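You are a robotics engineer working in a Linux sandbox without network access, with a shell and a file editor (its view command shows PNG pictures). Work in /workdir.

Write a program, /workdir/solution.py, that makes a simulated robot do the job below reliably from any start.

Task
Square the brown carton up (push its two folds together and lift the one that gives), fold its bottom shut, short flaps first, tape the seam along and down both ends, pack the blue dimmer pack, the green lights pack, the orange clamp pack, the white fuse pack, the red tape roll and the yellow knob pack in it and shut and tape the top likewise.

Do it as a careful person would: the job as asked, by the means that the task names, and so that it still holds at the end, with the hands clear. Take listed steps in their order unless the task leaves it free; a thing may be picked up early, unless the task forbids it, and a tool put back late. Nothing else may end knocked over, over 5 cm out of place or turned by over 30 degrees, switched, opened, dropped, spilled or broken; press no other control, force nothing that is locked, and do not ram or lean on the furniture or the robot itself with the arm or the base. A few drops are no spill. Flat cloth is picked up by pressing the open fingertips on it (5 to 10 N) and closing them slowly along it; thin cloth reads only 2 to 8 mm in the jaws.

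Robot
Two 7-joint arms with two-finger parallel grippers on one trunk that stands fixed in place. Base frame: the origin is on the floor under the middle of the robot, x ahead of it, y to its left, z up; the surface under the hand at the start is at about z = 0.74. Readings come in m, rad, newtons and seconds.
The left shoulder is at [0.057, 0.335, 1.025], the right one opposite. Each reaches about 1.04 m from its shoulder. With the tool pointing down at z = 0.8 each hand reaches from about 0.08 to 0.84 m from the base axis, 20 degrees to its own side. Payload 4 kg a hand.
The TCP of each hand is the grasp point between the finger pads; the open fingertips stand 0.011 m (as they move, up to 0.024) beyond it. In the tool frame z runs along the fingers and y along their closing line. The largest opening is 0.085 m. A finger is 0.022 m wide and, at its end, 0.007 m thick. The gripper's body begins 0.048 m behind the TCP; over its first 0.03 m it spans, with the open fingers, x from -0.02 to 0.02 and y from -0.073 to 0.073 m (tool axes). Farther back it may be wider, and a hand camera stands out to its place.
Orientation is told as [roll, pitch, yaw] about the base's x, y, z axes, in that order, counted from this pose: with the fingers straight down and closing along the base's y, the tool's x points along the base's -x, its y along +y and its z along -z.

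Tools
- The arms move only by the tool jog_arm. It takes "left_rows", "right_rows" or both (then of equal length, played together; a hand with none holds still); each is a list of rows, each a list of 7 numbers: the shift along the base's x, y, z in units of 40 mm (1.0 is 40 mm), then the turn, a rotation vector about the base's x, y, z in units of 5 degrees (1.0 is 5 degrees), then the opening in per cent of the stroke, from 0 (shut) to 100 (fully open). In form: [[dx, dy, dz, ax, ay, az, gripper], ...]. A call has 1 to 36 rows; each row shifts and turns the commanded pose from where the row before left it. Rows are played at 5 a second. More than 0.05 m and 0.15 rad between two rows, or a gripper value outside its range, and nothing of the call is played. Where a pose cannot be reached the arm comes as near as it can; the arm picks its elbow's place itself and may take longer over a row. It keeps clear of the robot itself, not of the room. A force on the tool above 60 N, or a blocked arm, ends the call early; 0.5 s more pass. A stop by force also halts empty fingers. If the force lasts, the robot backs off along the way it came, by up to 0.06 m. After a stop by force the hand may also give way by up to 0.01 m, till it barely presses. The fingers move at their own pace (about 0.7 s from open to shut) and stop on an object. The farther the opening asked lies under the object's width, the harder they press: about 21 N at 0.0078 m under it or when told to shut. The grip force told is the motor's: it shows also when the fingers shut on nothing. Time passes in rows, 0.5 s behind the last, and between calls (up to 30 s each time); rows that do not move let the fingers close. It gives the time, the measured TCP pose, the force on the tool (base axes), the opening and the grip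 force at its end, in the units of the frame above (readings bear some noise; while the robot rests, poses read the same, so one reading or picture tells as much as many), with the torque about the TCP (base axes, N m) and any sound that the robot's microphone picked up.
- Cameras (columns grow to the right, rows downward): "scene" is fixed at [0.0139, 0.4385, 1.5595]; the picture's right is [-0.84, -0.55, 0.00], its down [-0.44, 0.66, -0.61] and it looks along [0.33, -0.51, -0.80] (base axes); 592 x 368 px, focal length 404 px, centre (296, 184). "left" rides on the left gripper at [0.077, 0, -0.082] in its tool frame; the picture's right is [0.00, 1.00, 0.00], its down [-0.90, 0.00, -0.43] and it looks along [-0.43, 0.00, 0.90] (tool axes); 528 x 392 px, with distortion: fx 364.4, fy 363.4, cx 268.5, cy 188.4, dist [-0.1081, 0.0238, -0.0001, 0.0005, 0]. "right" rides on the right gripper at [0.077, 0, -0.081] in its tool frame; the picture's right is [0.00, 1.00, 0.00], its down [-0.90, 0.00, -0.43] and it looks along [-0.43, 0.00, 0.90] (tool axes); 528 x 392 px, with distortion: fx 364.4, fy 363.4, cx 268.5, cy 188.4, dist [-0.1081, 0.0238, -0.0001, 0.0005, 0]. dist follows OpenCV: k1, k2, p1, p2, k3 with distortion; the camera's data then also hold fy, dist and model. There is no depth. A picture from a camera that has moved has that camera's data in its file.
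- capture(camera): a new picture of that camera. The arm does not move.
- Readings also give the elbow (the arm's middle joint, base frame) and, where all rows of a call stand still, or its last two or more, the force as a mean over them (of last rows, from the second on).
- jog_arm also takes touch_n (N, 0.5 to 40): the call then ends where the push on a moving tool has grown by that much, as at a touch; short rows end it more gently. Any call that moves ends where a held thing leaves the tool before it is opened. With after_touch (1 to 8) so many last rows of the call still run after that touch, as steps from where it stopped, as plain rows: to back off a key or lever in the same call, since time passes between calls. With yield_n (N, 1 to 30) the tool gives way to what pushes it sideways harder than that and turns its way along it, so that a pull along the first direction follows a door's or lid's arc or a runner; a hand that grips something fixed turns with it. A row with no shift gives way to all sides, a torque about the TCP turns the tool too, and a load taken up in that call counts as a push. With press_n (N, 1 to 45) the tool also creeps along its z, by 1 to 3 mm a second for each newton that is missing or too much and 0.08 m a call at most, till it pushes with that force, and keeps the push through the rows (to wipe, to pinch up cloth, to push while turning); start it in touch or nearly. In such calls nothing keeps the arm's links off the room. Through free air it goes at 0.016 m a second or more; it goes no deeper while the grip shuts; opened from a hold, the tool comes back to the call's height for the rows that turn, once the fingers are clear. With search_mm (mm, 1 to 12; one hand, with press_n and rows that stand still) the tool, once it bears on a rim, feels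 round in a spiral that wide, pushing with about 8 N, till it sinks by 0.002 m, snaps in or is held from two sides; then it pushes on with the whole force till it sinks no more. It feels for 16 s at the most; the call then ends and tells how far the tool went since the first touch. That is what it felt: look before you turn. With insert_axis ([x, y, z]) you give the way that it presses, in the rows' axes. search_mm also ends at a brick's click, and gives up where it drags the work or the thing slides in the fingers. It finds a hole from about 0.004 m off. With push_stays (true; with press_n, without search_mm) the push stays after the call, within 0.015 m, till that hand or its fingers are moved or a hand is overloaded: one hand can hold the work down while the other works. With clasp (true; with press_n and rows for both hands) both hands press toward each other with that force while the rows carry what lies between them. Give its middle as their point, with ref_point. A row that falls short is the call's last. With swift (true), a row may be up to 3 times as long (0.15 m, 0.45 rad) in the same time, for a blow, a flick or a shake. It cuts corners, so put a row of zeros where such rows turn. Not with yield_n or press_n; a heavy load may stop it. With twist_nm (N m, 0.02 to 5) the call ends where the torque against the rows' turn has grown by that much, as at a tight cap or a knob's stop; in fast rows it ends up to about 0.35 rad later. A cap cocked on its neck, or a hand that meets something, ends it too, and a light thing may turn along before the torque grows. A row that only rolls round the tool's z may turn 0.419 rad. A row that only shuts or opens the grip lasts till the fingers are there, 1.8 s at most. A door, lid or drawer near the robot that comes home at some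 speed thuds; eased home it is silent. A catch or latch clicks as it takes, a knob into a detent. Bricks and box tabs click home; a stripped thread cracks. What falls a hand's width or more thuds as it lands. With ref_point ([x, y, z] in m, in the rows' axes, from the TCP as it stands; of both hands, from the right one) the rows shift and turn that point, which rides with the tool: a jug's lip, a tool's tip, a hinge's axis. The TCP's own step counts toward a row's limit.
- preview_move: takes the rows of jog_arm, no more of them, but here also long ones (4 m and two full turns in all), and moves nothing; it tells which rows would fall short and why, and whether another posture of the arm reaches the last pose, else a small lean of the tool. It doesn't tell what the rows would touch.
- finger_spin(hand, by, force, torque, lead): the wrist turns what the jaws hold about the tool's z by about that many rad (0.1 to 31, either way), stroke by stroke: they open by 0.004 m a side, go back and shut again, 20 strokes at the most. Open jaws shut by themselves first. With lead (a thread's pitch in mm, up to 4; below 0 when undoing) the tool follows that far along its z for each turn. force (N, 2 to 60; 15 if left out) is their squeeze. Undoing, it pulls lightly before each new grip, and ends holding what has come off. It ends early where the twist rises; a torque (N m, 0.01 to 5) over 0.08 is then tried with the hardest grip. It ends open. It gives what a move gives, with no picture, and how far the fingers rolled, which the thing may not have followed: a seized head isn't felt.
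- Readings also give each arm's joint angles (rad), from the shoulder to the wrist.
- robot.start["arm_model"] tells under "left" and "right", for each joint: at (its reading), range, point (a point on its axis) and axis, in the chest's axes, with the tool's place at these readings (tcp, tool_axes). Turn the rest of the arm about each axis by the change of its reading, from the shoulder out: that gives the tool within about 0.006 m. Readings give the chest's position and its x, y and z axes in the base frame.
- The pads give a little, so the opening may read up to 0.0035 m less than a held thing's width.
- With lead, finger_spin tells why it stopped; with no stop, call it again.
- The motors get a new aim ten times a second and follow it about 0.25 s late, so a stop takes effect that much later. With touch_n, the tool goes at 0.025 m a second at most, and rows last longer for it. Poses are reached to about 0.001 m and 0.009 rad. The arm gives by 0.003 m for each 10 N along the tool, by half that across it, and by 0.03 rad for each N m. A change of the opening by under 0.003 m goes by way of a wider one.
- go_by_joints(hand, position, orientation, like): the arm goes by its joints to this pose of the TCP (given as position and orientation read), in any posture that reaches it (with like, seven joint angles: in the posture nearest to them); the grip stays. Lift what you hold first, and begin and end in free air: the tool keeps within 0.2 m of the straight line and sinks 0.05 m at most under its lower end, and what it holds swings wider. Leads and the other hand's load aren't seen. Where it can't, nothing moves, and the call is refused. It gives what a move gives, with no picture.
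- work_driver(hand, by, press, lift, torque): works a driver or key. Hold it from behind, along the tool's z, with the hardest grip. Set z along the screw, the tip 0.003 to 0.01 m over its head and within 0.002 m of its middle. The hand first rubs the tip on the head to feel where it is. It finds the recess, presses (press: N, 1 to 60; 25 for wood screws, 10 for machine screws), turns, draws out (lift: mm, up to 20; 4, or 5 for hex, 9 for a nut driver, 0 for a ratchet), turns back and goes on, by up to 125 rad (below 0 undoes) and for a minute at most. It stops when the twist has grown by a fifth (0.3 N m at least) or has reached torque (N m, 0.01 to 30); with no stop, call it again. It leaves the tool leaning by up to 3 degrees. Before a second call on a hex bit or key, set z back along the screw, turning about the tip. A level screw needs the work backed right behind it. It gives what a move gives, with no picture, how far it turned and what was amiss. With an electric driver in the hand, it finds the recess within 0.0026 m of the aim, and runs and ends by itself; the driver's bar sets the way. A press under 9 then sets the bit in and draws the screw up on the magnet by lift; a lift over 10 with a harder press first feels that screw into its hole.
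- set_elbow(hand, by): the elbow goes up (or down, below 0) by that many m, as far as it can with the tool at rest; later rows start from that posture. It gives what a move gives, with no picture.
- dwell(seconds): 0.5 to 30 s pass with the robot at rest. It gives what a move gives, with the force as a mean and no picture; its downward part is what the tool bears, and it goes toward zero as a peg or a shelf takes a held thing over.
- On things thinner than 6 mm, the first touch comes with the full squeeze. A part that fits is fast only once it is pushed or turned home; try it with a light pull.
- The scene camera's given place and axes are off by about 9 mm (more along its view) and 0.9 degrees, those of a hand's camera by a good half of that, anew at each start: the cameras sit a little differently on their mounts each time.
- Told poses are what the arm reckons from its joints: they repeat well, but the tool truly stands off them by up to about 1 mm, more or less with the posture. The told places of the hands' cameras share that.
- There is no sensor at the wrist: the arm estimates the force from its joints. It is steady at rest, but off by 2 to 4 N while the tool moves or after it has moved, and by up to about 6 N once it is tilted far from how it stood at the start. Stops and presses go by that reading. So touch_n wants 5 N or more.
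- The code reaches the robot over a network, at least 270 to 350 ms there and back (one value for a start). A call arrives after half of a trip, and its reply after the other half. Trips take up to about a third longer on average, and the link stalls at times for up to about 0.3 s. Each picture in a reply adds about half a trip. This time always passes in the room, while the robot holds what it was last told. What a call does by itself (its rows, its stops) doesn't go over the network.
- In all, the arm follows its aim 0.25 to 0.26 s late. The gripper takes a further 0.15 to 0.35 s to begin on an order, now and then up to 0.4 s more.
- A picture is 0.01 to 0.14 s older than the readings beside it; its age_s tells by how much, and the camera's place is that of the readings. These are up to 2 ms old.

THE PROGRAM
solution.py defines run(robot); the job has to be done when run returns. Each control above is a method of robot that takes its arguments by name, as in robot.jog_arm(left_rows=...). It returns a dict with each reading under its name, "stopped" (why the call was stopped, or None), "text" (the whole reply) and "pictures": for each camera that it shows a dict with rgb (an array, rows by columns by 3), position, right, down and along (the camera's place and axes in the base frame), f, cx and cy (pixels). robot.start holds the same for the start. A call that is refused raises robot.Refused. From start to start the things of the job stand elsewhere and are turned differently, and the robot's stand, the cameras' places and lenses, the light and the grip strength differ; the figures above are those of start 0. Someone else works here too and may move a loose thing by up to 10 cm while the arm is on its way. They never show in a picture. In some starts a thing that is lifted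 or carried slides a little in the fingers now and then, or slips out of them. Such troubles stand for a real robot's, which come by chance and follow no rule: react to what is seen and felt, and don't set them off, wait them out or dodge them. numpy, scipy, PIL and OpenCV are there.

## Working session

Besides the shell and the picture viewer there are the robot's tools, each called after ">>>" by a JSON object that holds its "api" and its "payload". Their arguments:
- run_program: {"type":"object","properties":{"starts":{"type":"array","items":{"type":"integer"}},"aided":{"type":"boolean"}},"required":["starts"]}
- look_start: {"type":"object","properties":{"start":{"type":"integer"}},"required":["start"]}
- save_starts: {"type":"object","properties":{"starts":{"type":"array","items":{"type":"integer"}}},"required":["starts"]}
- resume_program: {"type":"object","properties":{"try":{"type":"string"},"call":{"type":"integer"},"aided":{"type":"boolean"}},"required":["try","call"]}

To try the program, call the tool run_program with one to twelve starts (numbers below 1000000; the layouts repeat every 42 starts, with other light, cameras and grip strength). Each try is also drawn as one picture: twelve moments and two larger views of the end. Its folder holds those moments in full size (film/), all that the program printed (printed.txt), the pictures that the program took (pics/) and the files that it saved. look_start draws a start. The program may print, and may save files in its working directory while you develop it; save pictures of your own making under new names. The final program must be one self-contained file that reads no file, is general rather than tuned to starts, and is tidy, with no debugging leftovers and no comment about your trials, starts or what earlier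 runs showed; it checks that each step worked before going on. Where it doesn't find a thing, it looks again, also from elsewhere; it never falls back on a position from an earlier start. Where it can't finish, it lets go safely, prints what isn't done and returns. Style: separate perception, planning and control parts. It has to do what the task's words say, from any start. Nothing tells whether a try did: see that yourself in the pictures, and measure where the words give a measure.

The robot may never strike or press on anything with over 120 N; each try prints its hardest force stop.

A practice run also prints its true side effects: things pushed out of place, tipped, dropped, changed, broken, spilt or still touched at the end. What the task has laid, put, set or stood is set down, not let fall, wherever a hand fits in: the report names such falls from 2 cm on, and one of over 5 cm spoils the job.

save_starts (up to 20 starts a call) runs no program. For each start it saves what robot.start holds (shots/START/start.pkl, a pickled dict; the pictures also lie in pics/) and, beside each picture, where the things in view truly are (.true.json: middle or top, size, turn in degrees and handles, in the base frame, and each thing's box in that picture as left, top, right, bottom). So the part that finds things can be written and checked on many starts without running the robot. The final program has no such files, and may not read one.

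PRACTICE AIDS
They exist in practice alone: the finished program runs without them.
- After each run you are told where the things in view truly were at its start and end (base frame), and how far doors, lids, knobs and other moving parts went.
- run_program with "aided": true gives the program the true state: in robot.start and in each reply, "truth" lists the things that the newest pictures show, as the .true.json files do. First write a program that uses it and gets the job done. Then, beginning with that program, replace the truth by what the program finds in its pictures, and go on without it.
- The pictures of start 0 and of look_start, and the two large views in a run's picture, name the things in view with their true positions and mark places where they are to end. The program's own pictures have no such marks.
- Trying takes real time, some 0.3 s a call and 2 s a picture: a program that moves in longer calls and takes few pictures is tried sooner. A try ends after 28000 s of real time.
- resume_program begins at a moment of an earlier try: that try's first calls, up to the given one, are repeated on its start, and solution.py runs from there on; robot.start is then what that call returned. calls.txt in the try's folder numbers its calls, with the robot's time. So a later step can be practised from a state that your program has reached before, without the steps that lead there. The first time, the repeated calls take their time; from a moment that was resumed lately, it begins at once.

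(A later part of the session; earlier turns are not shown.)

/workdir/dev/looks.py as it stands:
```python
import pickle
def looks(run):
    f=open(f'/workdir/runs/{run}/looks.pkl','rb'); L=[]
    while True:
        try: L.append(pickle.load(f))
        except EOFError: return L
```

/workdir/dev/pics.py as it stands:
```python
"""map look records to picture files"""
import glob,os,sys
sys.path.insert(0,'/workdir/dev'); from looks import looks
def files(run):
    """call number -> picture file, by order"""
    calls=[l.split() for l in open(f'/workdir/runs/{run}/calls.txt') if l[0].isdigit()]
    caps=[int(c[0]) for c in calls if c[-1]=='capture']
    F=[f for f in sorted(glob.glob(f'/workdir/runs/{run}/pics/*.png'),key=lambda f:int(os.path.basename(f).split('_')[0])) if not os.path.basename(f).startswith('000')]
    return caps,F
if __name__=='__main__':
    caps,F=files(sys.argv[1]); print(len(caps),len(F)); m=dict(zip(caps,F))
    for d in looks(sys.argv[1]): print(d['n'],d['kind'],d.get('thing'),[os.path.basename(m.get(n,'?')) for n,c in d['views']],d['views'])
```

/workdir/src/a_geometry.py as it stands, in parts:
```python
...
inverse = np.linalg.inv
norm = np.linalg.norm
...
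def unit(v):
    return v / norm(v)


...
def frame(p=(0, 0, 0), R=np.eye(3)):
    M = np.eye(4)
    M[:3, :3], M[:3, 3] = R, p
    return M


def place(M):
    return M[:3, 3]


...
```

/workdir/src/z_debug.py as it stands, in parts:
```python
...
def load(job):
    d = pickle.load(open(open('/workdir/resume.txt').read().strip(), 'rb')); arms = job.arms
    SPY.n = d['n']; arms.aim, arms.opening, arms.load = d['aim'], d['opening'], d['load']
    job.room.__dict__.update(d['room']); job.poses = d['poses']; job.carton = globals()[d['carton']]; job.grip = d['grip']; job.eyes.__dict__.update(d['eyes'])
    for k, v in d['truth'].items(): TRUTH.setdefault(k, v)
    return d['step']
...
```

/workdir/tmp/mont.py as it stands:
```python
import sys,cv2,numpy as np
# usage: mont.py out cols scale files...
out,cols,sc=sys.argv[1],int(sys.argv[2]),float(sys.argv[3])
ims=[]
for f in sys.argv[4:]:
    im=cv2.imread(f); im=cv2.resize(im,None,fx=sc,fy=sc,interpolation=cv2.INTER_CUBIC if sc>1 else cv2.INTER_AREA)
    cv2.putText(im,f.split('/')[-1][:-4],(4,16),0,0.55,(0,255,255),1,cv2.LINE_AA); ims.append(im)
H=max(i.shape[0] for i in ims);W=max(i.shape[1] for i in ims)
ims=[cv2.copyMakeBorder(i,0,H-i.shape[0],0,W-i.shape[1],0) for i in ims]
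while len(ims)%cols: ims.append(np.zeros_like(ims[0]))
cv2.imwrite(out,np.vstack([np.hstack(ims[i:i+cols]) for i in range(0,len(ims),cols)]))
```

View /workdir/tmp/m.png

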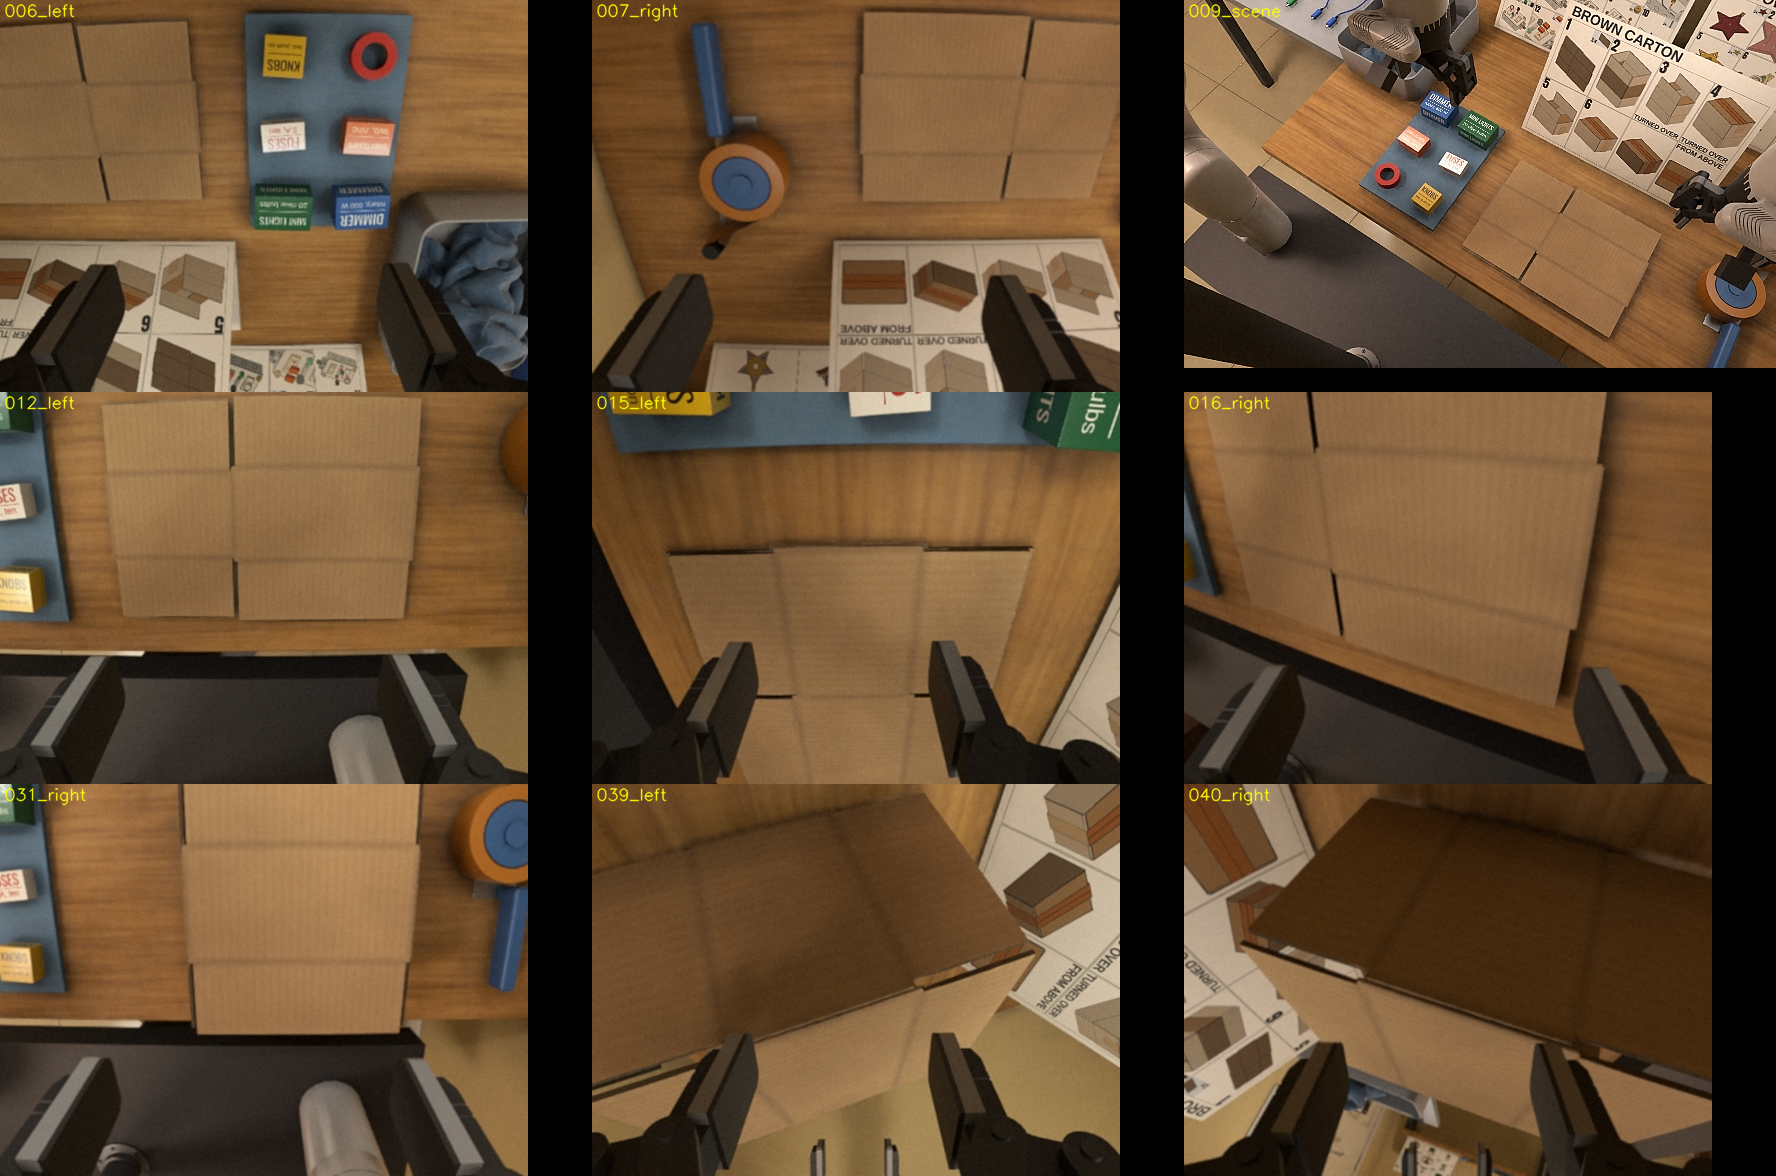

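```bash
cd /workdir; P=runs/049_start19/pics; python3 -c "
import cv2,numpy as np
a=cv2.imread('$P/039_left.png')[0:260,370:528]; b=cv2.imread('$P/007_right.png')[235:345,235:420]; c=cv2.imread('$P/009_scene.png')[0:220,335:592]
a=cv2.resize(a,None,fx=2.5,fy=2.5,interpolation=cv2.INTER_CUBIC); b=cv2.resize(b[::-1,::-1],None,fx=3,fy=3,interpolation=cv2.INTER_CUBIC); c=cv2.resize(c,None,fx=2.9,fy=2.9,interpolation=cv2.INTER_CUBIC)
H=650
cv2.imwrite('tmp/m2.png',np.hstack([cv2.copyMakeBorder(i,0,H-i.shape[0],0,0,0) for i in (a,b,c)]))
"; python3 tmp/mont.py tmp/m.png 4 0.8 $P/{051_right,054_right,064_left,084_right,085_left,090_left,096_right,097_left,104_left,106_right,108_right,115_right,117_left,123_right,136_right,146_right}.png
```

```text
(no output)
```

View /workdir/tmp/m2.png

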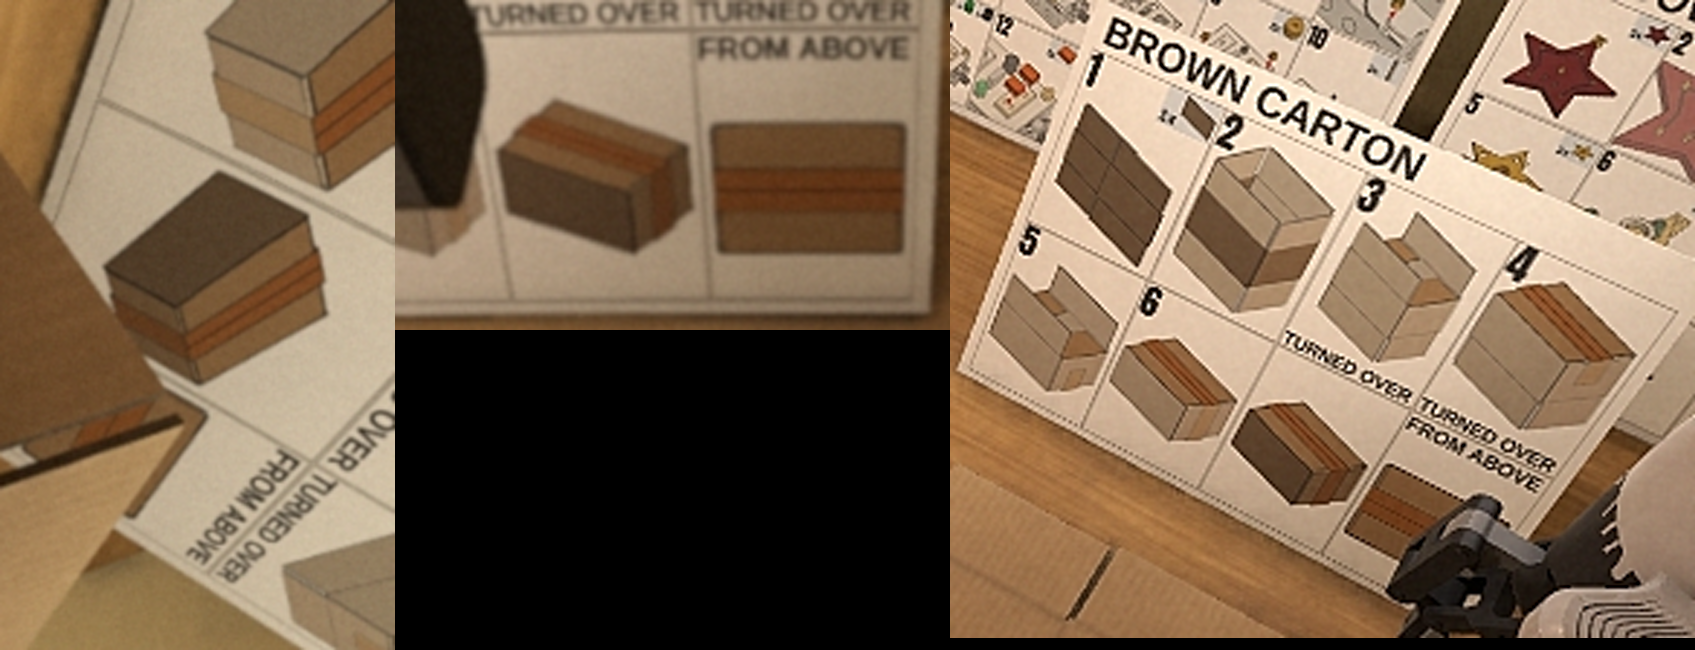

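View /workdir/tmp/m.png

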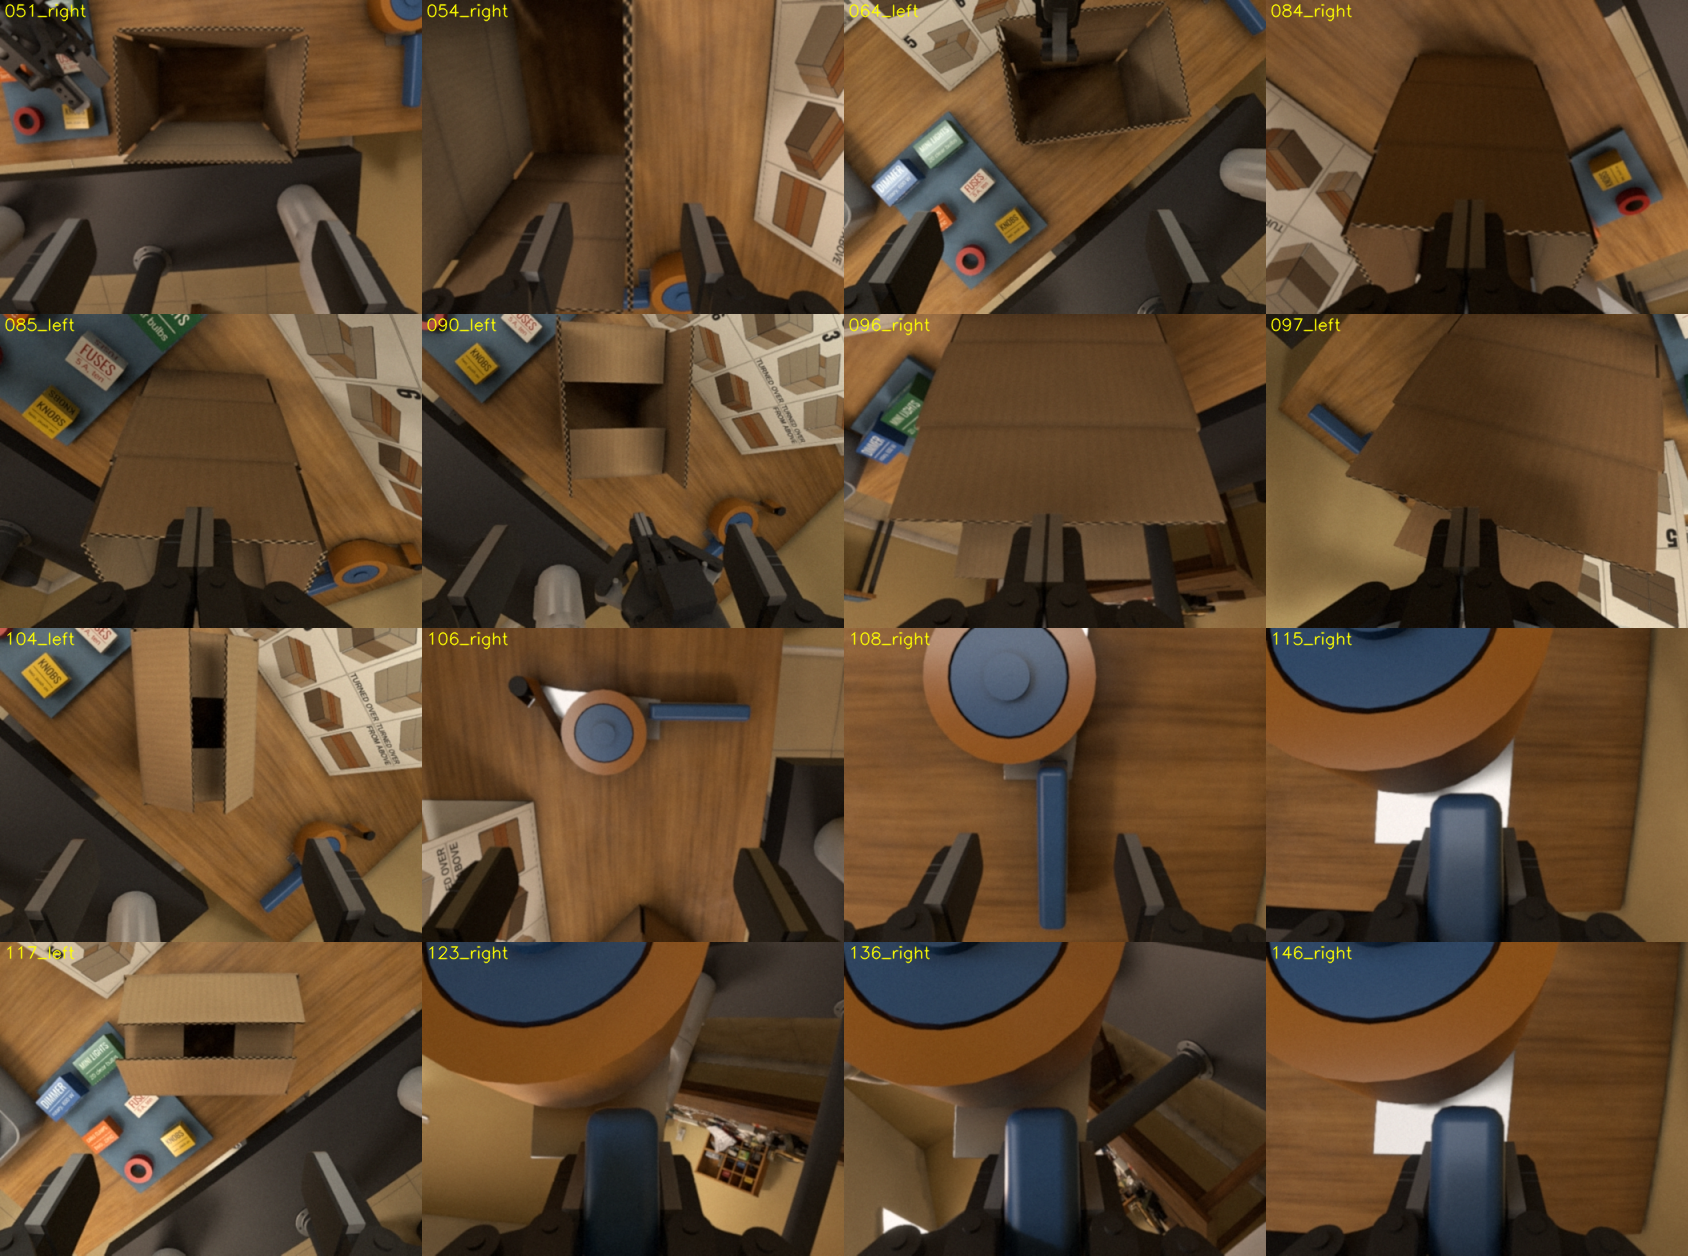

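```bash
cd /workdir; P=runs/049_start19/pics; python3 tmp/mont.py tmp/m.png 4 0.8 $P/{152_left,154_left,159_right,169_left,178_left,181_left,196_left,198_left,203_left,207_left,241_left,261_left,268_left,271_left,284_left,307_left}.png; python3 tmp/mont.py tmp/m2.png 6 0.55 $(for i in 1 2 3 5 8 11 13 14 17 20 23 25 27 29 31 33 35 36 38 39 40 41 42 43; do echo shots/$i/pics/000_right.png; done)
```

```text
(no output)
```

View /workdir/tmp/m.png

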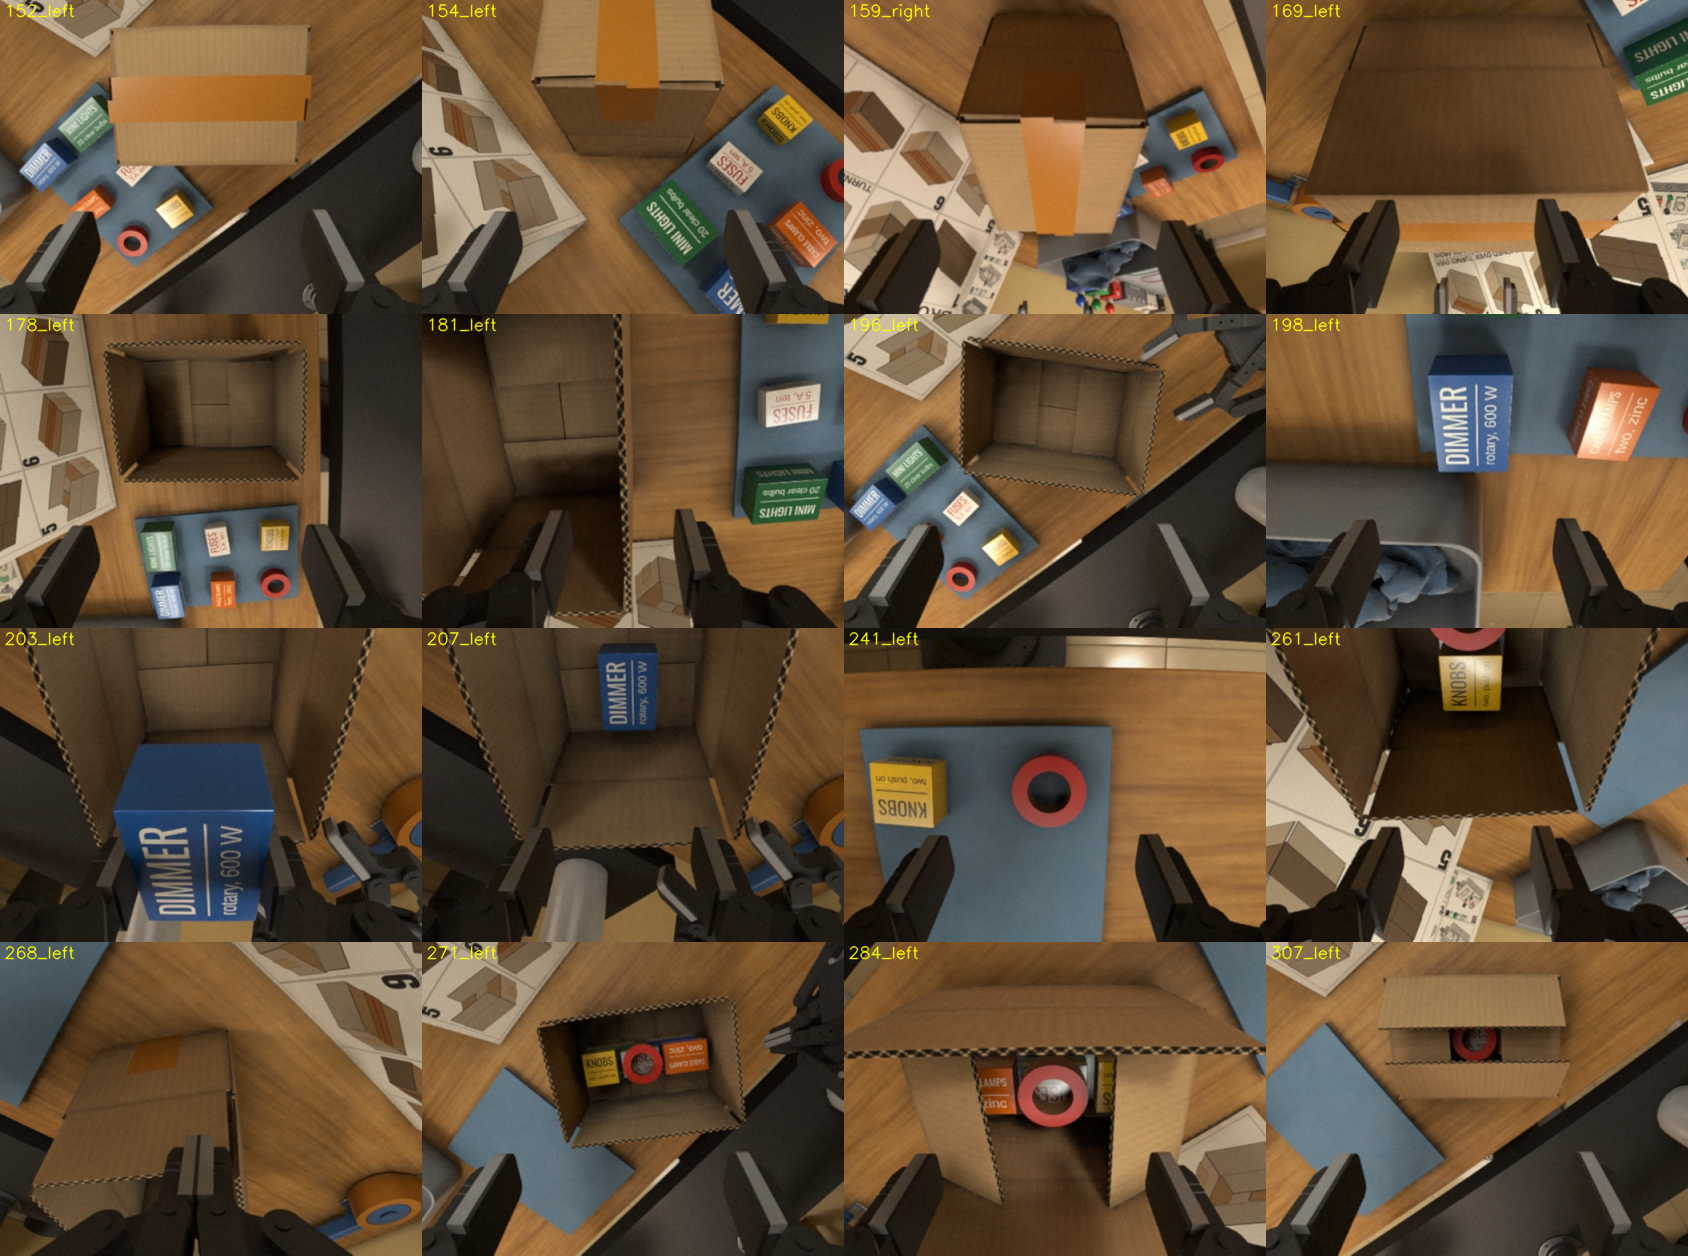

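View /workdir/tmp/m2.png

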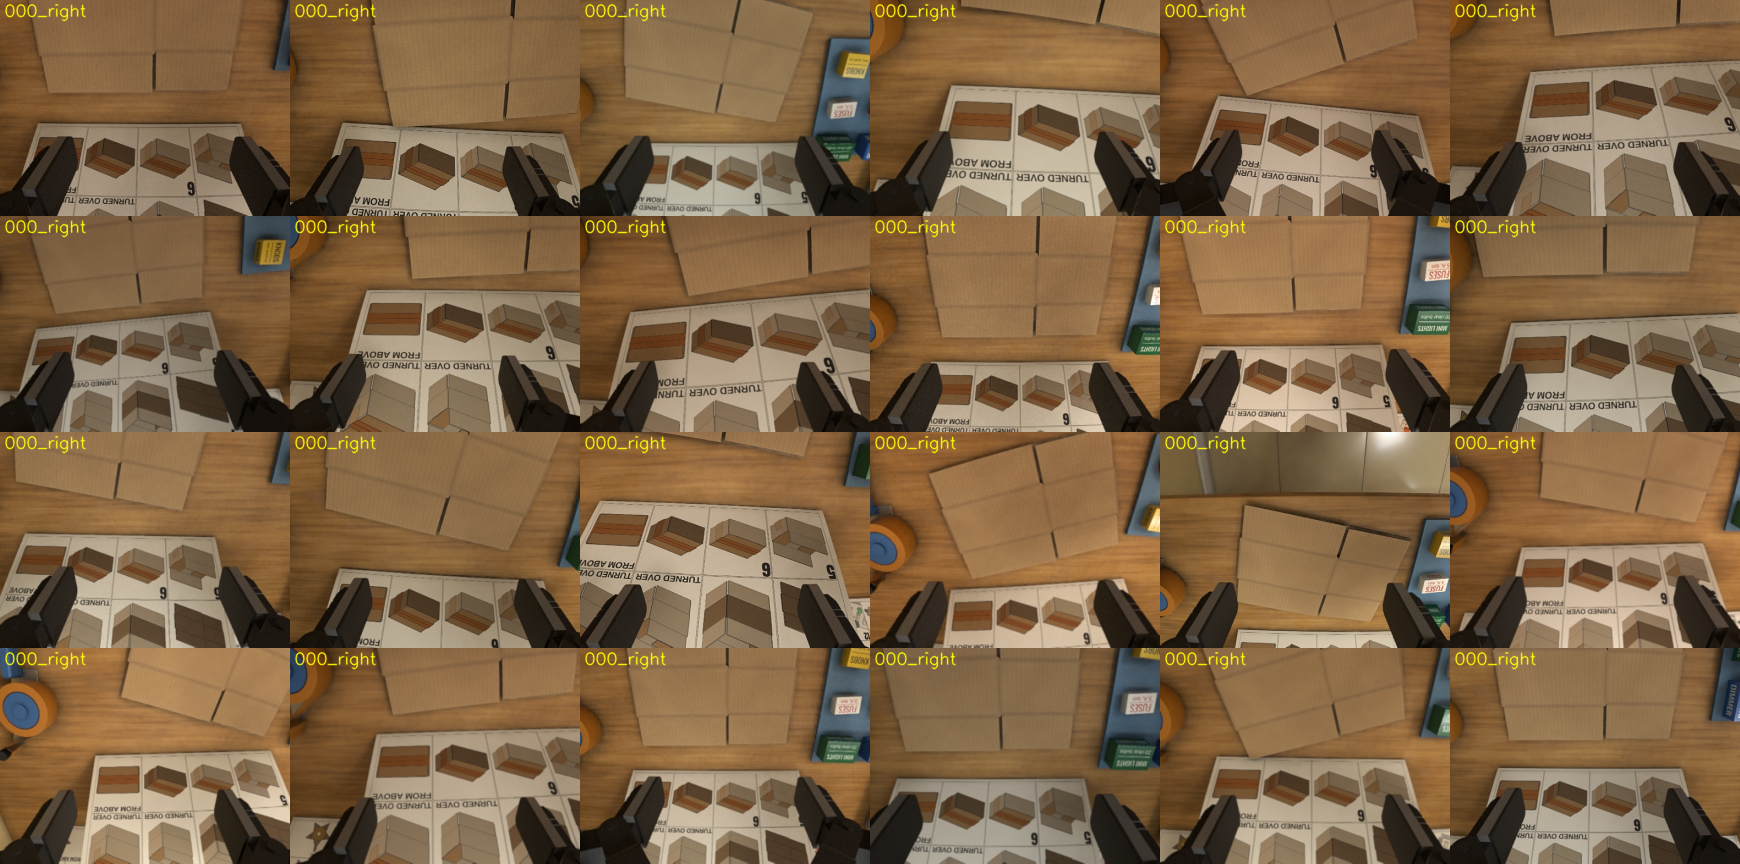

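```bash
cd /workdir; ls runs | tail -22 | tr '\n' ' '; python3 - <<'E'
import sys; sys.path.insert(0,'dev')
from looks import looks
import numpy as np, json
L=looks('049_start19')
d=[l for l in L if l['n']==161][0]
for n,t in d['truth'].items():
    if n.startswith('brown') or 'gun' in n or 'leaflet' in n or 'board' in n: print(n,{k:(np.round(v,4).tolist() if not isinstance(v,str) else v) for k,v in t.items() if k not in('name','box')})
print(json.load(open('runs/049_start19/pics/006_left.json')))
print(list(d['read']))
import cv2; print(cv2.__version__, hasattr(cv2,'SIFT_create'))
E
```

```text
038_start61 039_start61 040_start61 041_start61 042_start61 043_start61 044_start61 045_start61 046_start61 047_start0 047_start12 047_start19 047_start22 047_start26 047_start37 048_start0 048_start19 048_start26 048_start37 049_start19 049_start26 049_start37 brown carton {'centre': [0.36, -0.092, 0.792], 'size': [0.2, 0.101, 0.004], 'yaw': 42.0, 'tilt': 90, 'foot_top_z': [0.742, 0.843], 'at': 161}
brown carton inside {'top': [0.408, -0.146, 0.748], 'size': [0.188, 0.128], 'yaw': 42.0, 'at': 161}
carton leaflet {'centre': [0.66, -0.195, 0.873], 'size': [0.42, 0.193, 0.265], 'yaw': -90.0, 'tilt': 0, 'foot_top_z': [0.74, 1.005], 'at': 2}
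brown carton back top flap {'centre': [0.459, -0.195, 0.879], 'handles': [[0.458, -0.194, 0.906]], 'moves': 'turns', 'axis': [-0.75, -0.66, 0.0], 'pivot': [0.459, -0.196, 0.843], 'now': 1.9, 'shut_open': [90.0, 0.0], 'at': 161}
brown carton back wall {'centre': [0.46, -0.196, 0.792], 'moves': 'turns', 'axis': [0.0, 0.0, -1.0], 'pivot': [0.533, -0.128, 0.792], 'now': 92.4, 'shut_open': [90.0, 0.0], 'at': 161}
brown carton front top flap {'centre': [0.361, -0.093, 0.879], 'handles': [[0.361, -0.093, 0.906]], 'moves': 'turns', 'axis': [0.75, 0.66, 0.0], 'pivot': [0.36, -0.092, 0.843], 'now': 1.3, 'shut_open': [90.0, 0.0], 'at': 161}
brown carton left top flap {'centre': [0.333, -0.212, 0.875], 'handles': [[0.333, -0.212, 0.902]], 'moves': 'turns', 'axis': [-0.69, 0.72, 0.0], 'pivot': [0.334, -0.212, 0.839], 'now': -0.7, 'shut_open': [90.0, 0.0], 'at': 161}
brown carton left wall {'centre': [0.334, -0.212, 0.792], 'moves': 'turns', 'axis': [0.0, 0.0, -1.0], 'pivot': [0.383, -0.261, 0.792], 'now': 87.6, 'shut_open': [90.0, 0.0], 'at': 161}
goods board {'centre': [0.39, 0.14, 0.745], 'size': [0.2, 0.29, 0.011], 'yaw': -90.0, 'tilt': 0, 'foot_top_z': [0.74, 0.751], 'at': 127}
brown carton back bottom flap {'centre': [0.436, -0.169, 0.742], 'handles': [[0.442, -0.127, 0.742]], 'moves': 'turns', 'axis': [0.75, 0.66, 0.0], 'pivot': [0.46, -0.196, 0.742], 'now': 90.0, 'shut_open': [90.0, 0.0], 'at': 161}
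brown carton front bottom flap {'centre': [0.393, -0.131, 0.746], 'handles': [[0.391, -0.173, 0.748]], 'moves': 'turns', 'axis': [-0.67, -0.74, 0.0], 'pivot': [0.366, -0.107, 0.743], 'now': 90.3, 'shut_open': [90.0, 0.0], 'at': 158}
brown carton left bottom flap {'centre': [0.359, -0.187, 0.746], 'handles': [[0.394, -0.184, 0.746]], 'moves': 'turns', 'axis': [0.69, -0.72, 0.0], 'pivot': [0.334, -0.212, 0.746], 'now': 89.9, 'shut_open': [90.0, 0.0], 'at': 161}
blue tape gun {'centre': [0.405, -0.525, 0.769], 'size': [0.307, 0.125, 0.058], 'yaw': 0.0, 'tilt': 0, 'foot_top_z': [0.74, 0.798], 'handles': [[0.311, -0.542, 0.769]], 'at': 124}
brown carton right bottom flap {'centre': [0.364, -0.142, 0.908], 'handles': [[0.366, -0.107, 0.908]], 'moves': 'turns', 'axis': [-0.74, 0.67, 0.0], 'pivot': [0.34, -0.169, 0.908], 'now': 90.3, 'shut_open': [90.0, 0.0], 'at': 137}
brown carton right wall {'centre': [0.486, -0.077, 0.792], 'moves': 'turns', 'axis': [0.0, 0.0, -1.0], 'pivot': [0.436, -0.027, 0.792], 'now': 87.6, 'shut_open': [90.0, 0.0], 'at': 159}
brown carton right top flap {'centre': [0.486, -0.076, 0.875], 'handles': [[0.486, -0.076, 0.902]], 'moves': 'turns', 'axis': [0.69, -0.72, 0.0], 'pivot': [0.486, -0.077, 0.839], 'now': -0.0, 'shut_open': [90.0, 0.0], 'at': 161}
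{'position': [0.2536, 0.06, 1.2114], 'right': [0.0001, 1.0, 0.0], 'down': [0.903, -0.0001, 0.4296], 'along': [0.4296, 0.0, -0.903], 'f': 364.4, 'cx': 268.5, 'cy': 188.4, 'fy': 363.4, 'dist': [-0.1081, 0.0238, -0.0001, 0.0005, 0], 'model': 'radial', 'age_s': 0.085}
['stopped', 'text', 't', 'left_position', 'left_orientation', 'left_ft_force', 'left_wrist_torque', 'left_width', 'left_grasp_force', 'left_joint angles', 'left_elbow', 'right_position', 'right_orientation', 'right_ft_force', 'right_wrist_torque', 'right_width', 'right_grasp_force', 'right_joint angles', 'right_elbow', "left joints allow a turn about the tool's z of", 'chest position', 'chest axes']
4.12.0 True
```

```bash
cd /workdir; cat > dev/data.py <<'E'
"""logged looks with their pictures"""
import sys,json,cv2,numpy as np
sys.path.insert(0,'/workdir/dev')
from looks import looks
from pics import files
def picture(f):
    d=json.load(open(f[:-4]+'.json')); d['rgb']=cv2.imread(f)[...,::-1].copy(); d['file']=f; return d
def load(run):
    caps,F=files(run); m=dict(zip(caps,F)); out=[]
    for d in looks(run):
        try: d['files']=[m[n] for n,c in d['views']]
        except KeyError: continue
        d['cams']=[c for n,c in d['views']]; d['run']=run; out.append(d)
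    return out
E
cat > tmp/cal1.py <<'E'
import sys,time; sys.path.insert(0,'/workdir/dev')
exec(open('/workdir/src/a_geometry.py').read())
from data import *
np.set_printoptions(precision=2,suppress=True,linewidth=160)
run=sys.argv[1]; hand=sys.argv[2]
L=load(run)
V=[]
sift=cv2.SIFT_create(1500,contrastThreshold=0.015)
for d in L:
    for f,c in zip(d['files'],d['cams']):
        if c==hand and d['kind'] in('bench','find','tape') and d['n']<165:
            p=picture(f); g=cv2.cvtColor(p['rgb'],cv2.COLOR_RGB2GRAY); m=np.full(g.shape,255,np.uint8); m[245:,:150]=0; m[245:,370:]=0
            k,de=sift.detectAndCompute(g,m)
            K=np.array([[p['f'],0,p['cx']],[0,p['fy'],p['cy']],[0,0,1]])
            x=cv2.undistortPoints(np.array([q.pt for q in k])[:,None]-0.25,K,np.array(p['dist'],float))[:,0]
            R=np.column_stack([p['right'],p['down'],p['along']]); u,_,vt=np.linalg.svd(R)
            r=np.column_stack([x,np.ones(len(x))]); r/=norm(r,axis=1,keepdims=True)
            V.append((f[-13:],frame(p['position'],u@vt),r,de))
print(len(V),[len(v[2]) for v in V])
def miss(A,B,a,b):
    a=a@A[:3,:3].T; b=b@B[:3,:3].T; t=unit(place(B)-place(A))
    na,nb=np.cross(t,a),np.cross(t,b)
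    return (na*b).sum(1)/np.sqrt((na**2).sum(1)+(nb**2).sum(1))
def solve(V):
    P=[]
    for (_,A,a,da),(_,B,b,db) in itertools.combinations(V,2):
        if norm(place(A)-place(B))<0.04: continue
        mm=[m for m,n in cv2.BFMatcher().knnMatch(da,db,k=2) if m.distance<0.7*n.distance]
        if len(mm)<8: continue
        a,b=a[[m.queryIdx for m in mm]],b[[m.trainIdx for m in mm]]
        ok=np.abs(miss(A,B,a,b))<0.04
        if ok.sum()>=8: P.append((A,B,a[ok],b[ok]))
    def res(x):
        M=frame(x[:3]*1e-3,Rotation.from_rotvec(np.radians(x[3:])).as_matrix())
        return np.concatenate([miss(A@M,B@M,a,b)/0.001*min(1,np.sqrt(40/len(a))) for A,B,a,b in P]+[x/(3,3,3,.3,.3,.3)])
    s=optimize.least_squares(res,np.zeros(6),loss='soft_l1',x_scale=(1,1,1,.1,.1,.1))
    s=optimize.least_squares(res,s.x,loss='cauchy',x_scale=(1,1,1,.1,.1,.1))
    print(s.x,'sd',np.sqrt(np.diag(inverse(s.jac.T@s.jac))),'pairs',len(P),sum(len(p[2]) for p in P),'med',np.median(np.abs(s.fun)).round(2),np.median(np.abs(res(np.zeros(6)))).round(2))
solve(V); solve(V[::2]); solve(V[1::2]); solve(V[:len(V)//2]); solve(V[len(V)//2:])
E
for r in 049_start19 049_start37 049_start26; do for h in left right; do python3 tmp/cal1.py $r $h 2>&1 | tail -6; done; done
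```

```text
13 [931, 383, 973, 696, 906, 1042, 971, 751, 612, 868, 1028, 994, 1010]
[ 6.35 -2.39 -0.51 -0.1   0.11  0.43] sd [0.24 0.26 0.3  0.03 0.03 0.03] pairs 64 2197 med 0.57 6.09
[ 7.92 -2.4  -0.24 -0.1  -0.07  0.48] sd [0.51 0.61 0.69 0.05 0.05 0.05] pairs 20 728 med 0.69 8.06
[ 6.88 -1.13 -0.38  0.05  0.07  0.31] sd [0.39 1.02 1.01 0.11 0.03 0.13] pairs 10 245 med 0.35 4.38
[ 1.71 -2.41 -1.68 -0.15  0.62  0.6 ] sd [0.37 0.94 1.42 0.08 0.06 0.13] pairs 9 287 med 0.72 13.22
[ 7.67 -1.76  1.62  0.01 -0.02  0.31] sd [0.41 0.71 1.25 0.07 0.05 0.07] pairs 19 798 med 0.4 1.54
5 [533, 285, 770, 314, 868]
[-0.05  0.34  0.08  0.01 -0.1  -0.07] sd [2.99 2.99 3.   0.26 0.27 0.29] pairs 1 17 med 0.58 0.67
[0. 0. 0. 0. 0. 0.] sd [3.  3.  3.  0.3 0.3 0.3] pairs 0 0 med 0.0 0.0
[0. 0. 0. 0. 0. 0.] sd [3.  3.  3.  0.3 0.3 0.3] pairs 0 0 med 0.0 0.0
[0. 0. 0. 0. 0. 0.] sd [3.  3.  3.  0.3 0.3 0.3] pairs 0 0 med 0.0 0.0
[0. 0. 0. 0. 0. 0.] sd [3.  3.  3.  0.3 0.3 0.3] pairs 0 0 med 0.0 0.0
12 [1105, 945, 772, 864, 853, 1061, 889, 927, 689, 680, 1148, 900]
[ 3.1   1.04 -3.02 -0.14 -0.4  -0.5 ] sd [0.17 0.24 0.38 0.02 0.02 0.02] pairs 51 2038 med 0.45 0.87
[ 4.27  2.51 -2.29  0.06 -0.52 -0.51] sd [0.34 0.73 0.83 0.09 0.04 0.05] pairs 10 338 med 0.4 0.84
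[ 2.14  0.69 -4.   -0.18 -0.28 -0.5 ] sd [0.27 0.52 1.07 0.04 0.04 0.08] pairs 13 567 med 0.32 0.78
[ 2.82  1.75 -5.21 -0.09 -0.35 -0.58] sd [0.18 0.35 1.21 0.02 0.02 0.04] pairs 11 324 med 0.47 1.36
[ 0.65 -0.03 -2.47 -0.14 -0.22 -0.35] sd [0.29 0.64 0.66 0.05 0.05 0.09] pairs 12 458 med 0.48 1.09
4 [587, 222, 203, 677]
[ 0.18 -0.06  0.07  0.    0.02 -0.01] sd [2.36 2.53 2.91 0.27 0.25 0.3 ] pairs 1 47 med 0.29 0.37
[0. 0. 0. 0. 0. 0.] sd [3.  3.  3.  0.3 0.3 0.3] pairs 0 0 med 0.0 0.0
[0. 0. 0. 0. 0. 0.] sd [3.  3.  3.  0.3 0.3 0.3] pairs 0 0 med 0.0 0.0
[0. 0. 0. 0. 0. 0.] sd [3.  3.  3.  0.3 0.3 0.3] pairs 0 0 med 0.0 0.0
[0. 0. 0. 0. 0. 0.] sd [3.  3.  3.  0.3 0.3 0.3] pairs 0 0 med 0.0 0.0
11 [666, 867, 453, 357, 624, 710, 590, 638, 516, 386, 504]
[ 2.31 -1.19  3.09  0.25  0.18 -0.17] sd [0.17 0.31 0.54 0.02 0.02 0.04] pairs 41 1082 med 0.6 3.32
[ 2.68 -0.74  2.97  0.28  0.12 -0.07] sd [0.3  0.35 1.05 0.03 0.05 0.1 ] pairs 12 194 med 0.62 4.48
[ 2.54 -1.33  3.18  0.37  0.26 -0.64] sd [0.71 0.83 1.05 0.08 0.08 0.15] pairs 7 195 med 0.53 4.78
[ 2.33 -1.79  2.3   0.07  0.12 -0.1 ] sd [1.06 1.23 2.25 0.1  0.1  0.08] pairs 10 305 med 0.47 0.96
[ 1.63 -1.98  3.5   0.22  0.28 -0.37] sd [0.58 1.04 1.62 0.1  0.09 0.2 ] pairs 8 301 med 0.55 0.92
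7 [523, 666, 447, 977, 440, 1031, 967]
[-9.09 -1.53  5.61  0.29  0.01  0.43] sd [1.15 0.4  2.29 0.06 0.13 0.11] pairs 6 189 med 1.16 4.81
[-7.01  0.01  0.    0.14 -0.29 -0.01] sd [2.33 2.39 2.98 0.18 0.23 0.3 ] pairs 1 25 med 0.98 15.62
[ 22.84 -11.3    0.01  -0.63  -1.54   0.01] sd [1.25 0.7  3.   0.06 0.12 0.3 ] pairs 1 12 med 0.76 4.08
[-0.01  0.18  0.1   1.4   0.02  0.22] sd [3.   3.02 3.   0.5  0.29 0.17] pairs 1 67 med 0.67 1.12
[-11.54  -0.44   0.03   0.24   0.24   0.05] sd [1.66 0.65 2.91 0.05 0.13 0.27] pairs 3 59 med 1.58 3.56
```

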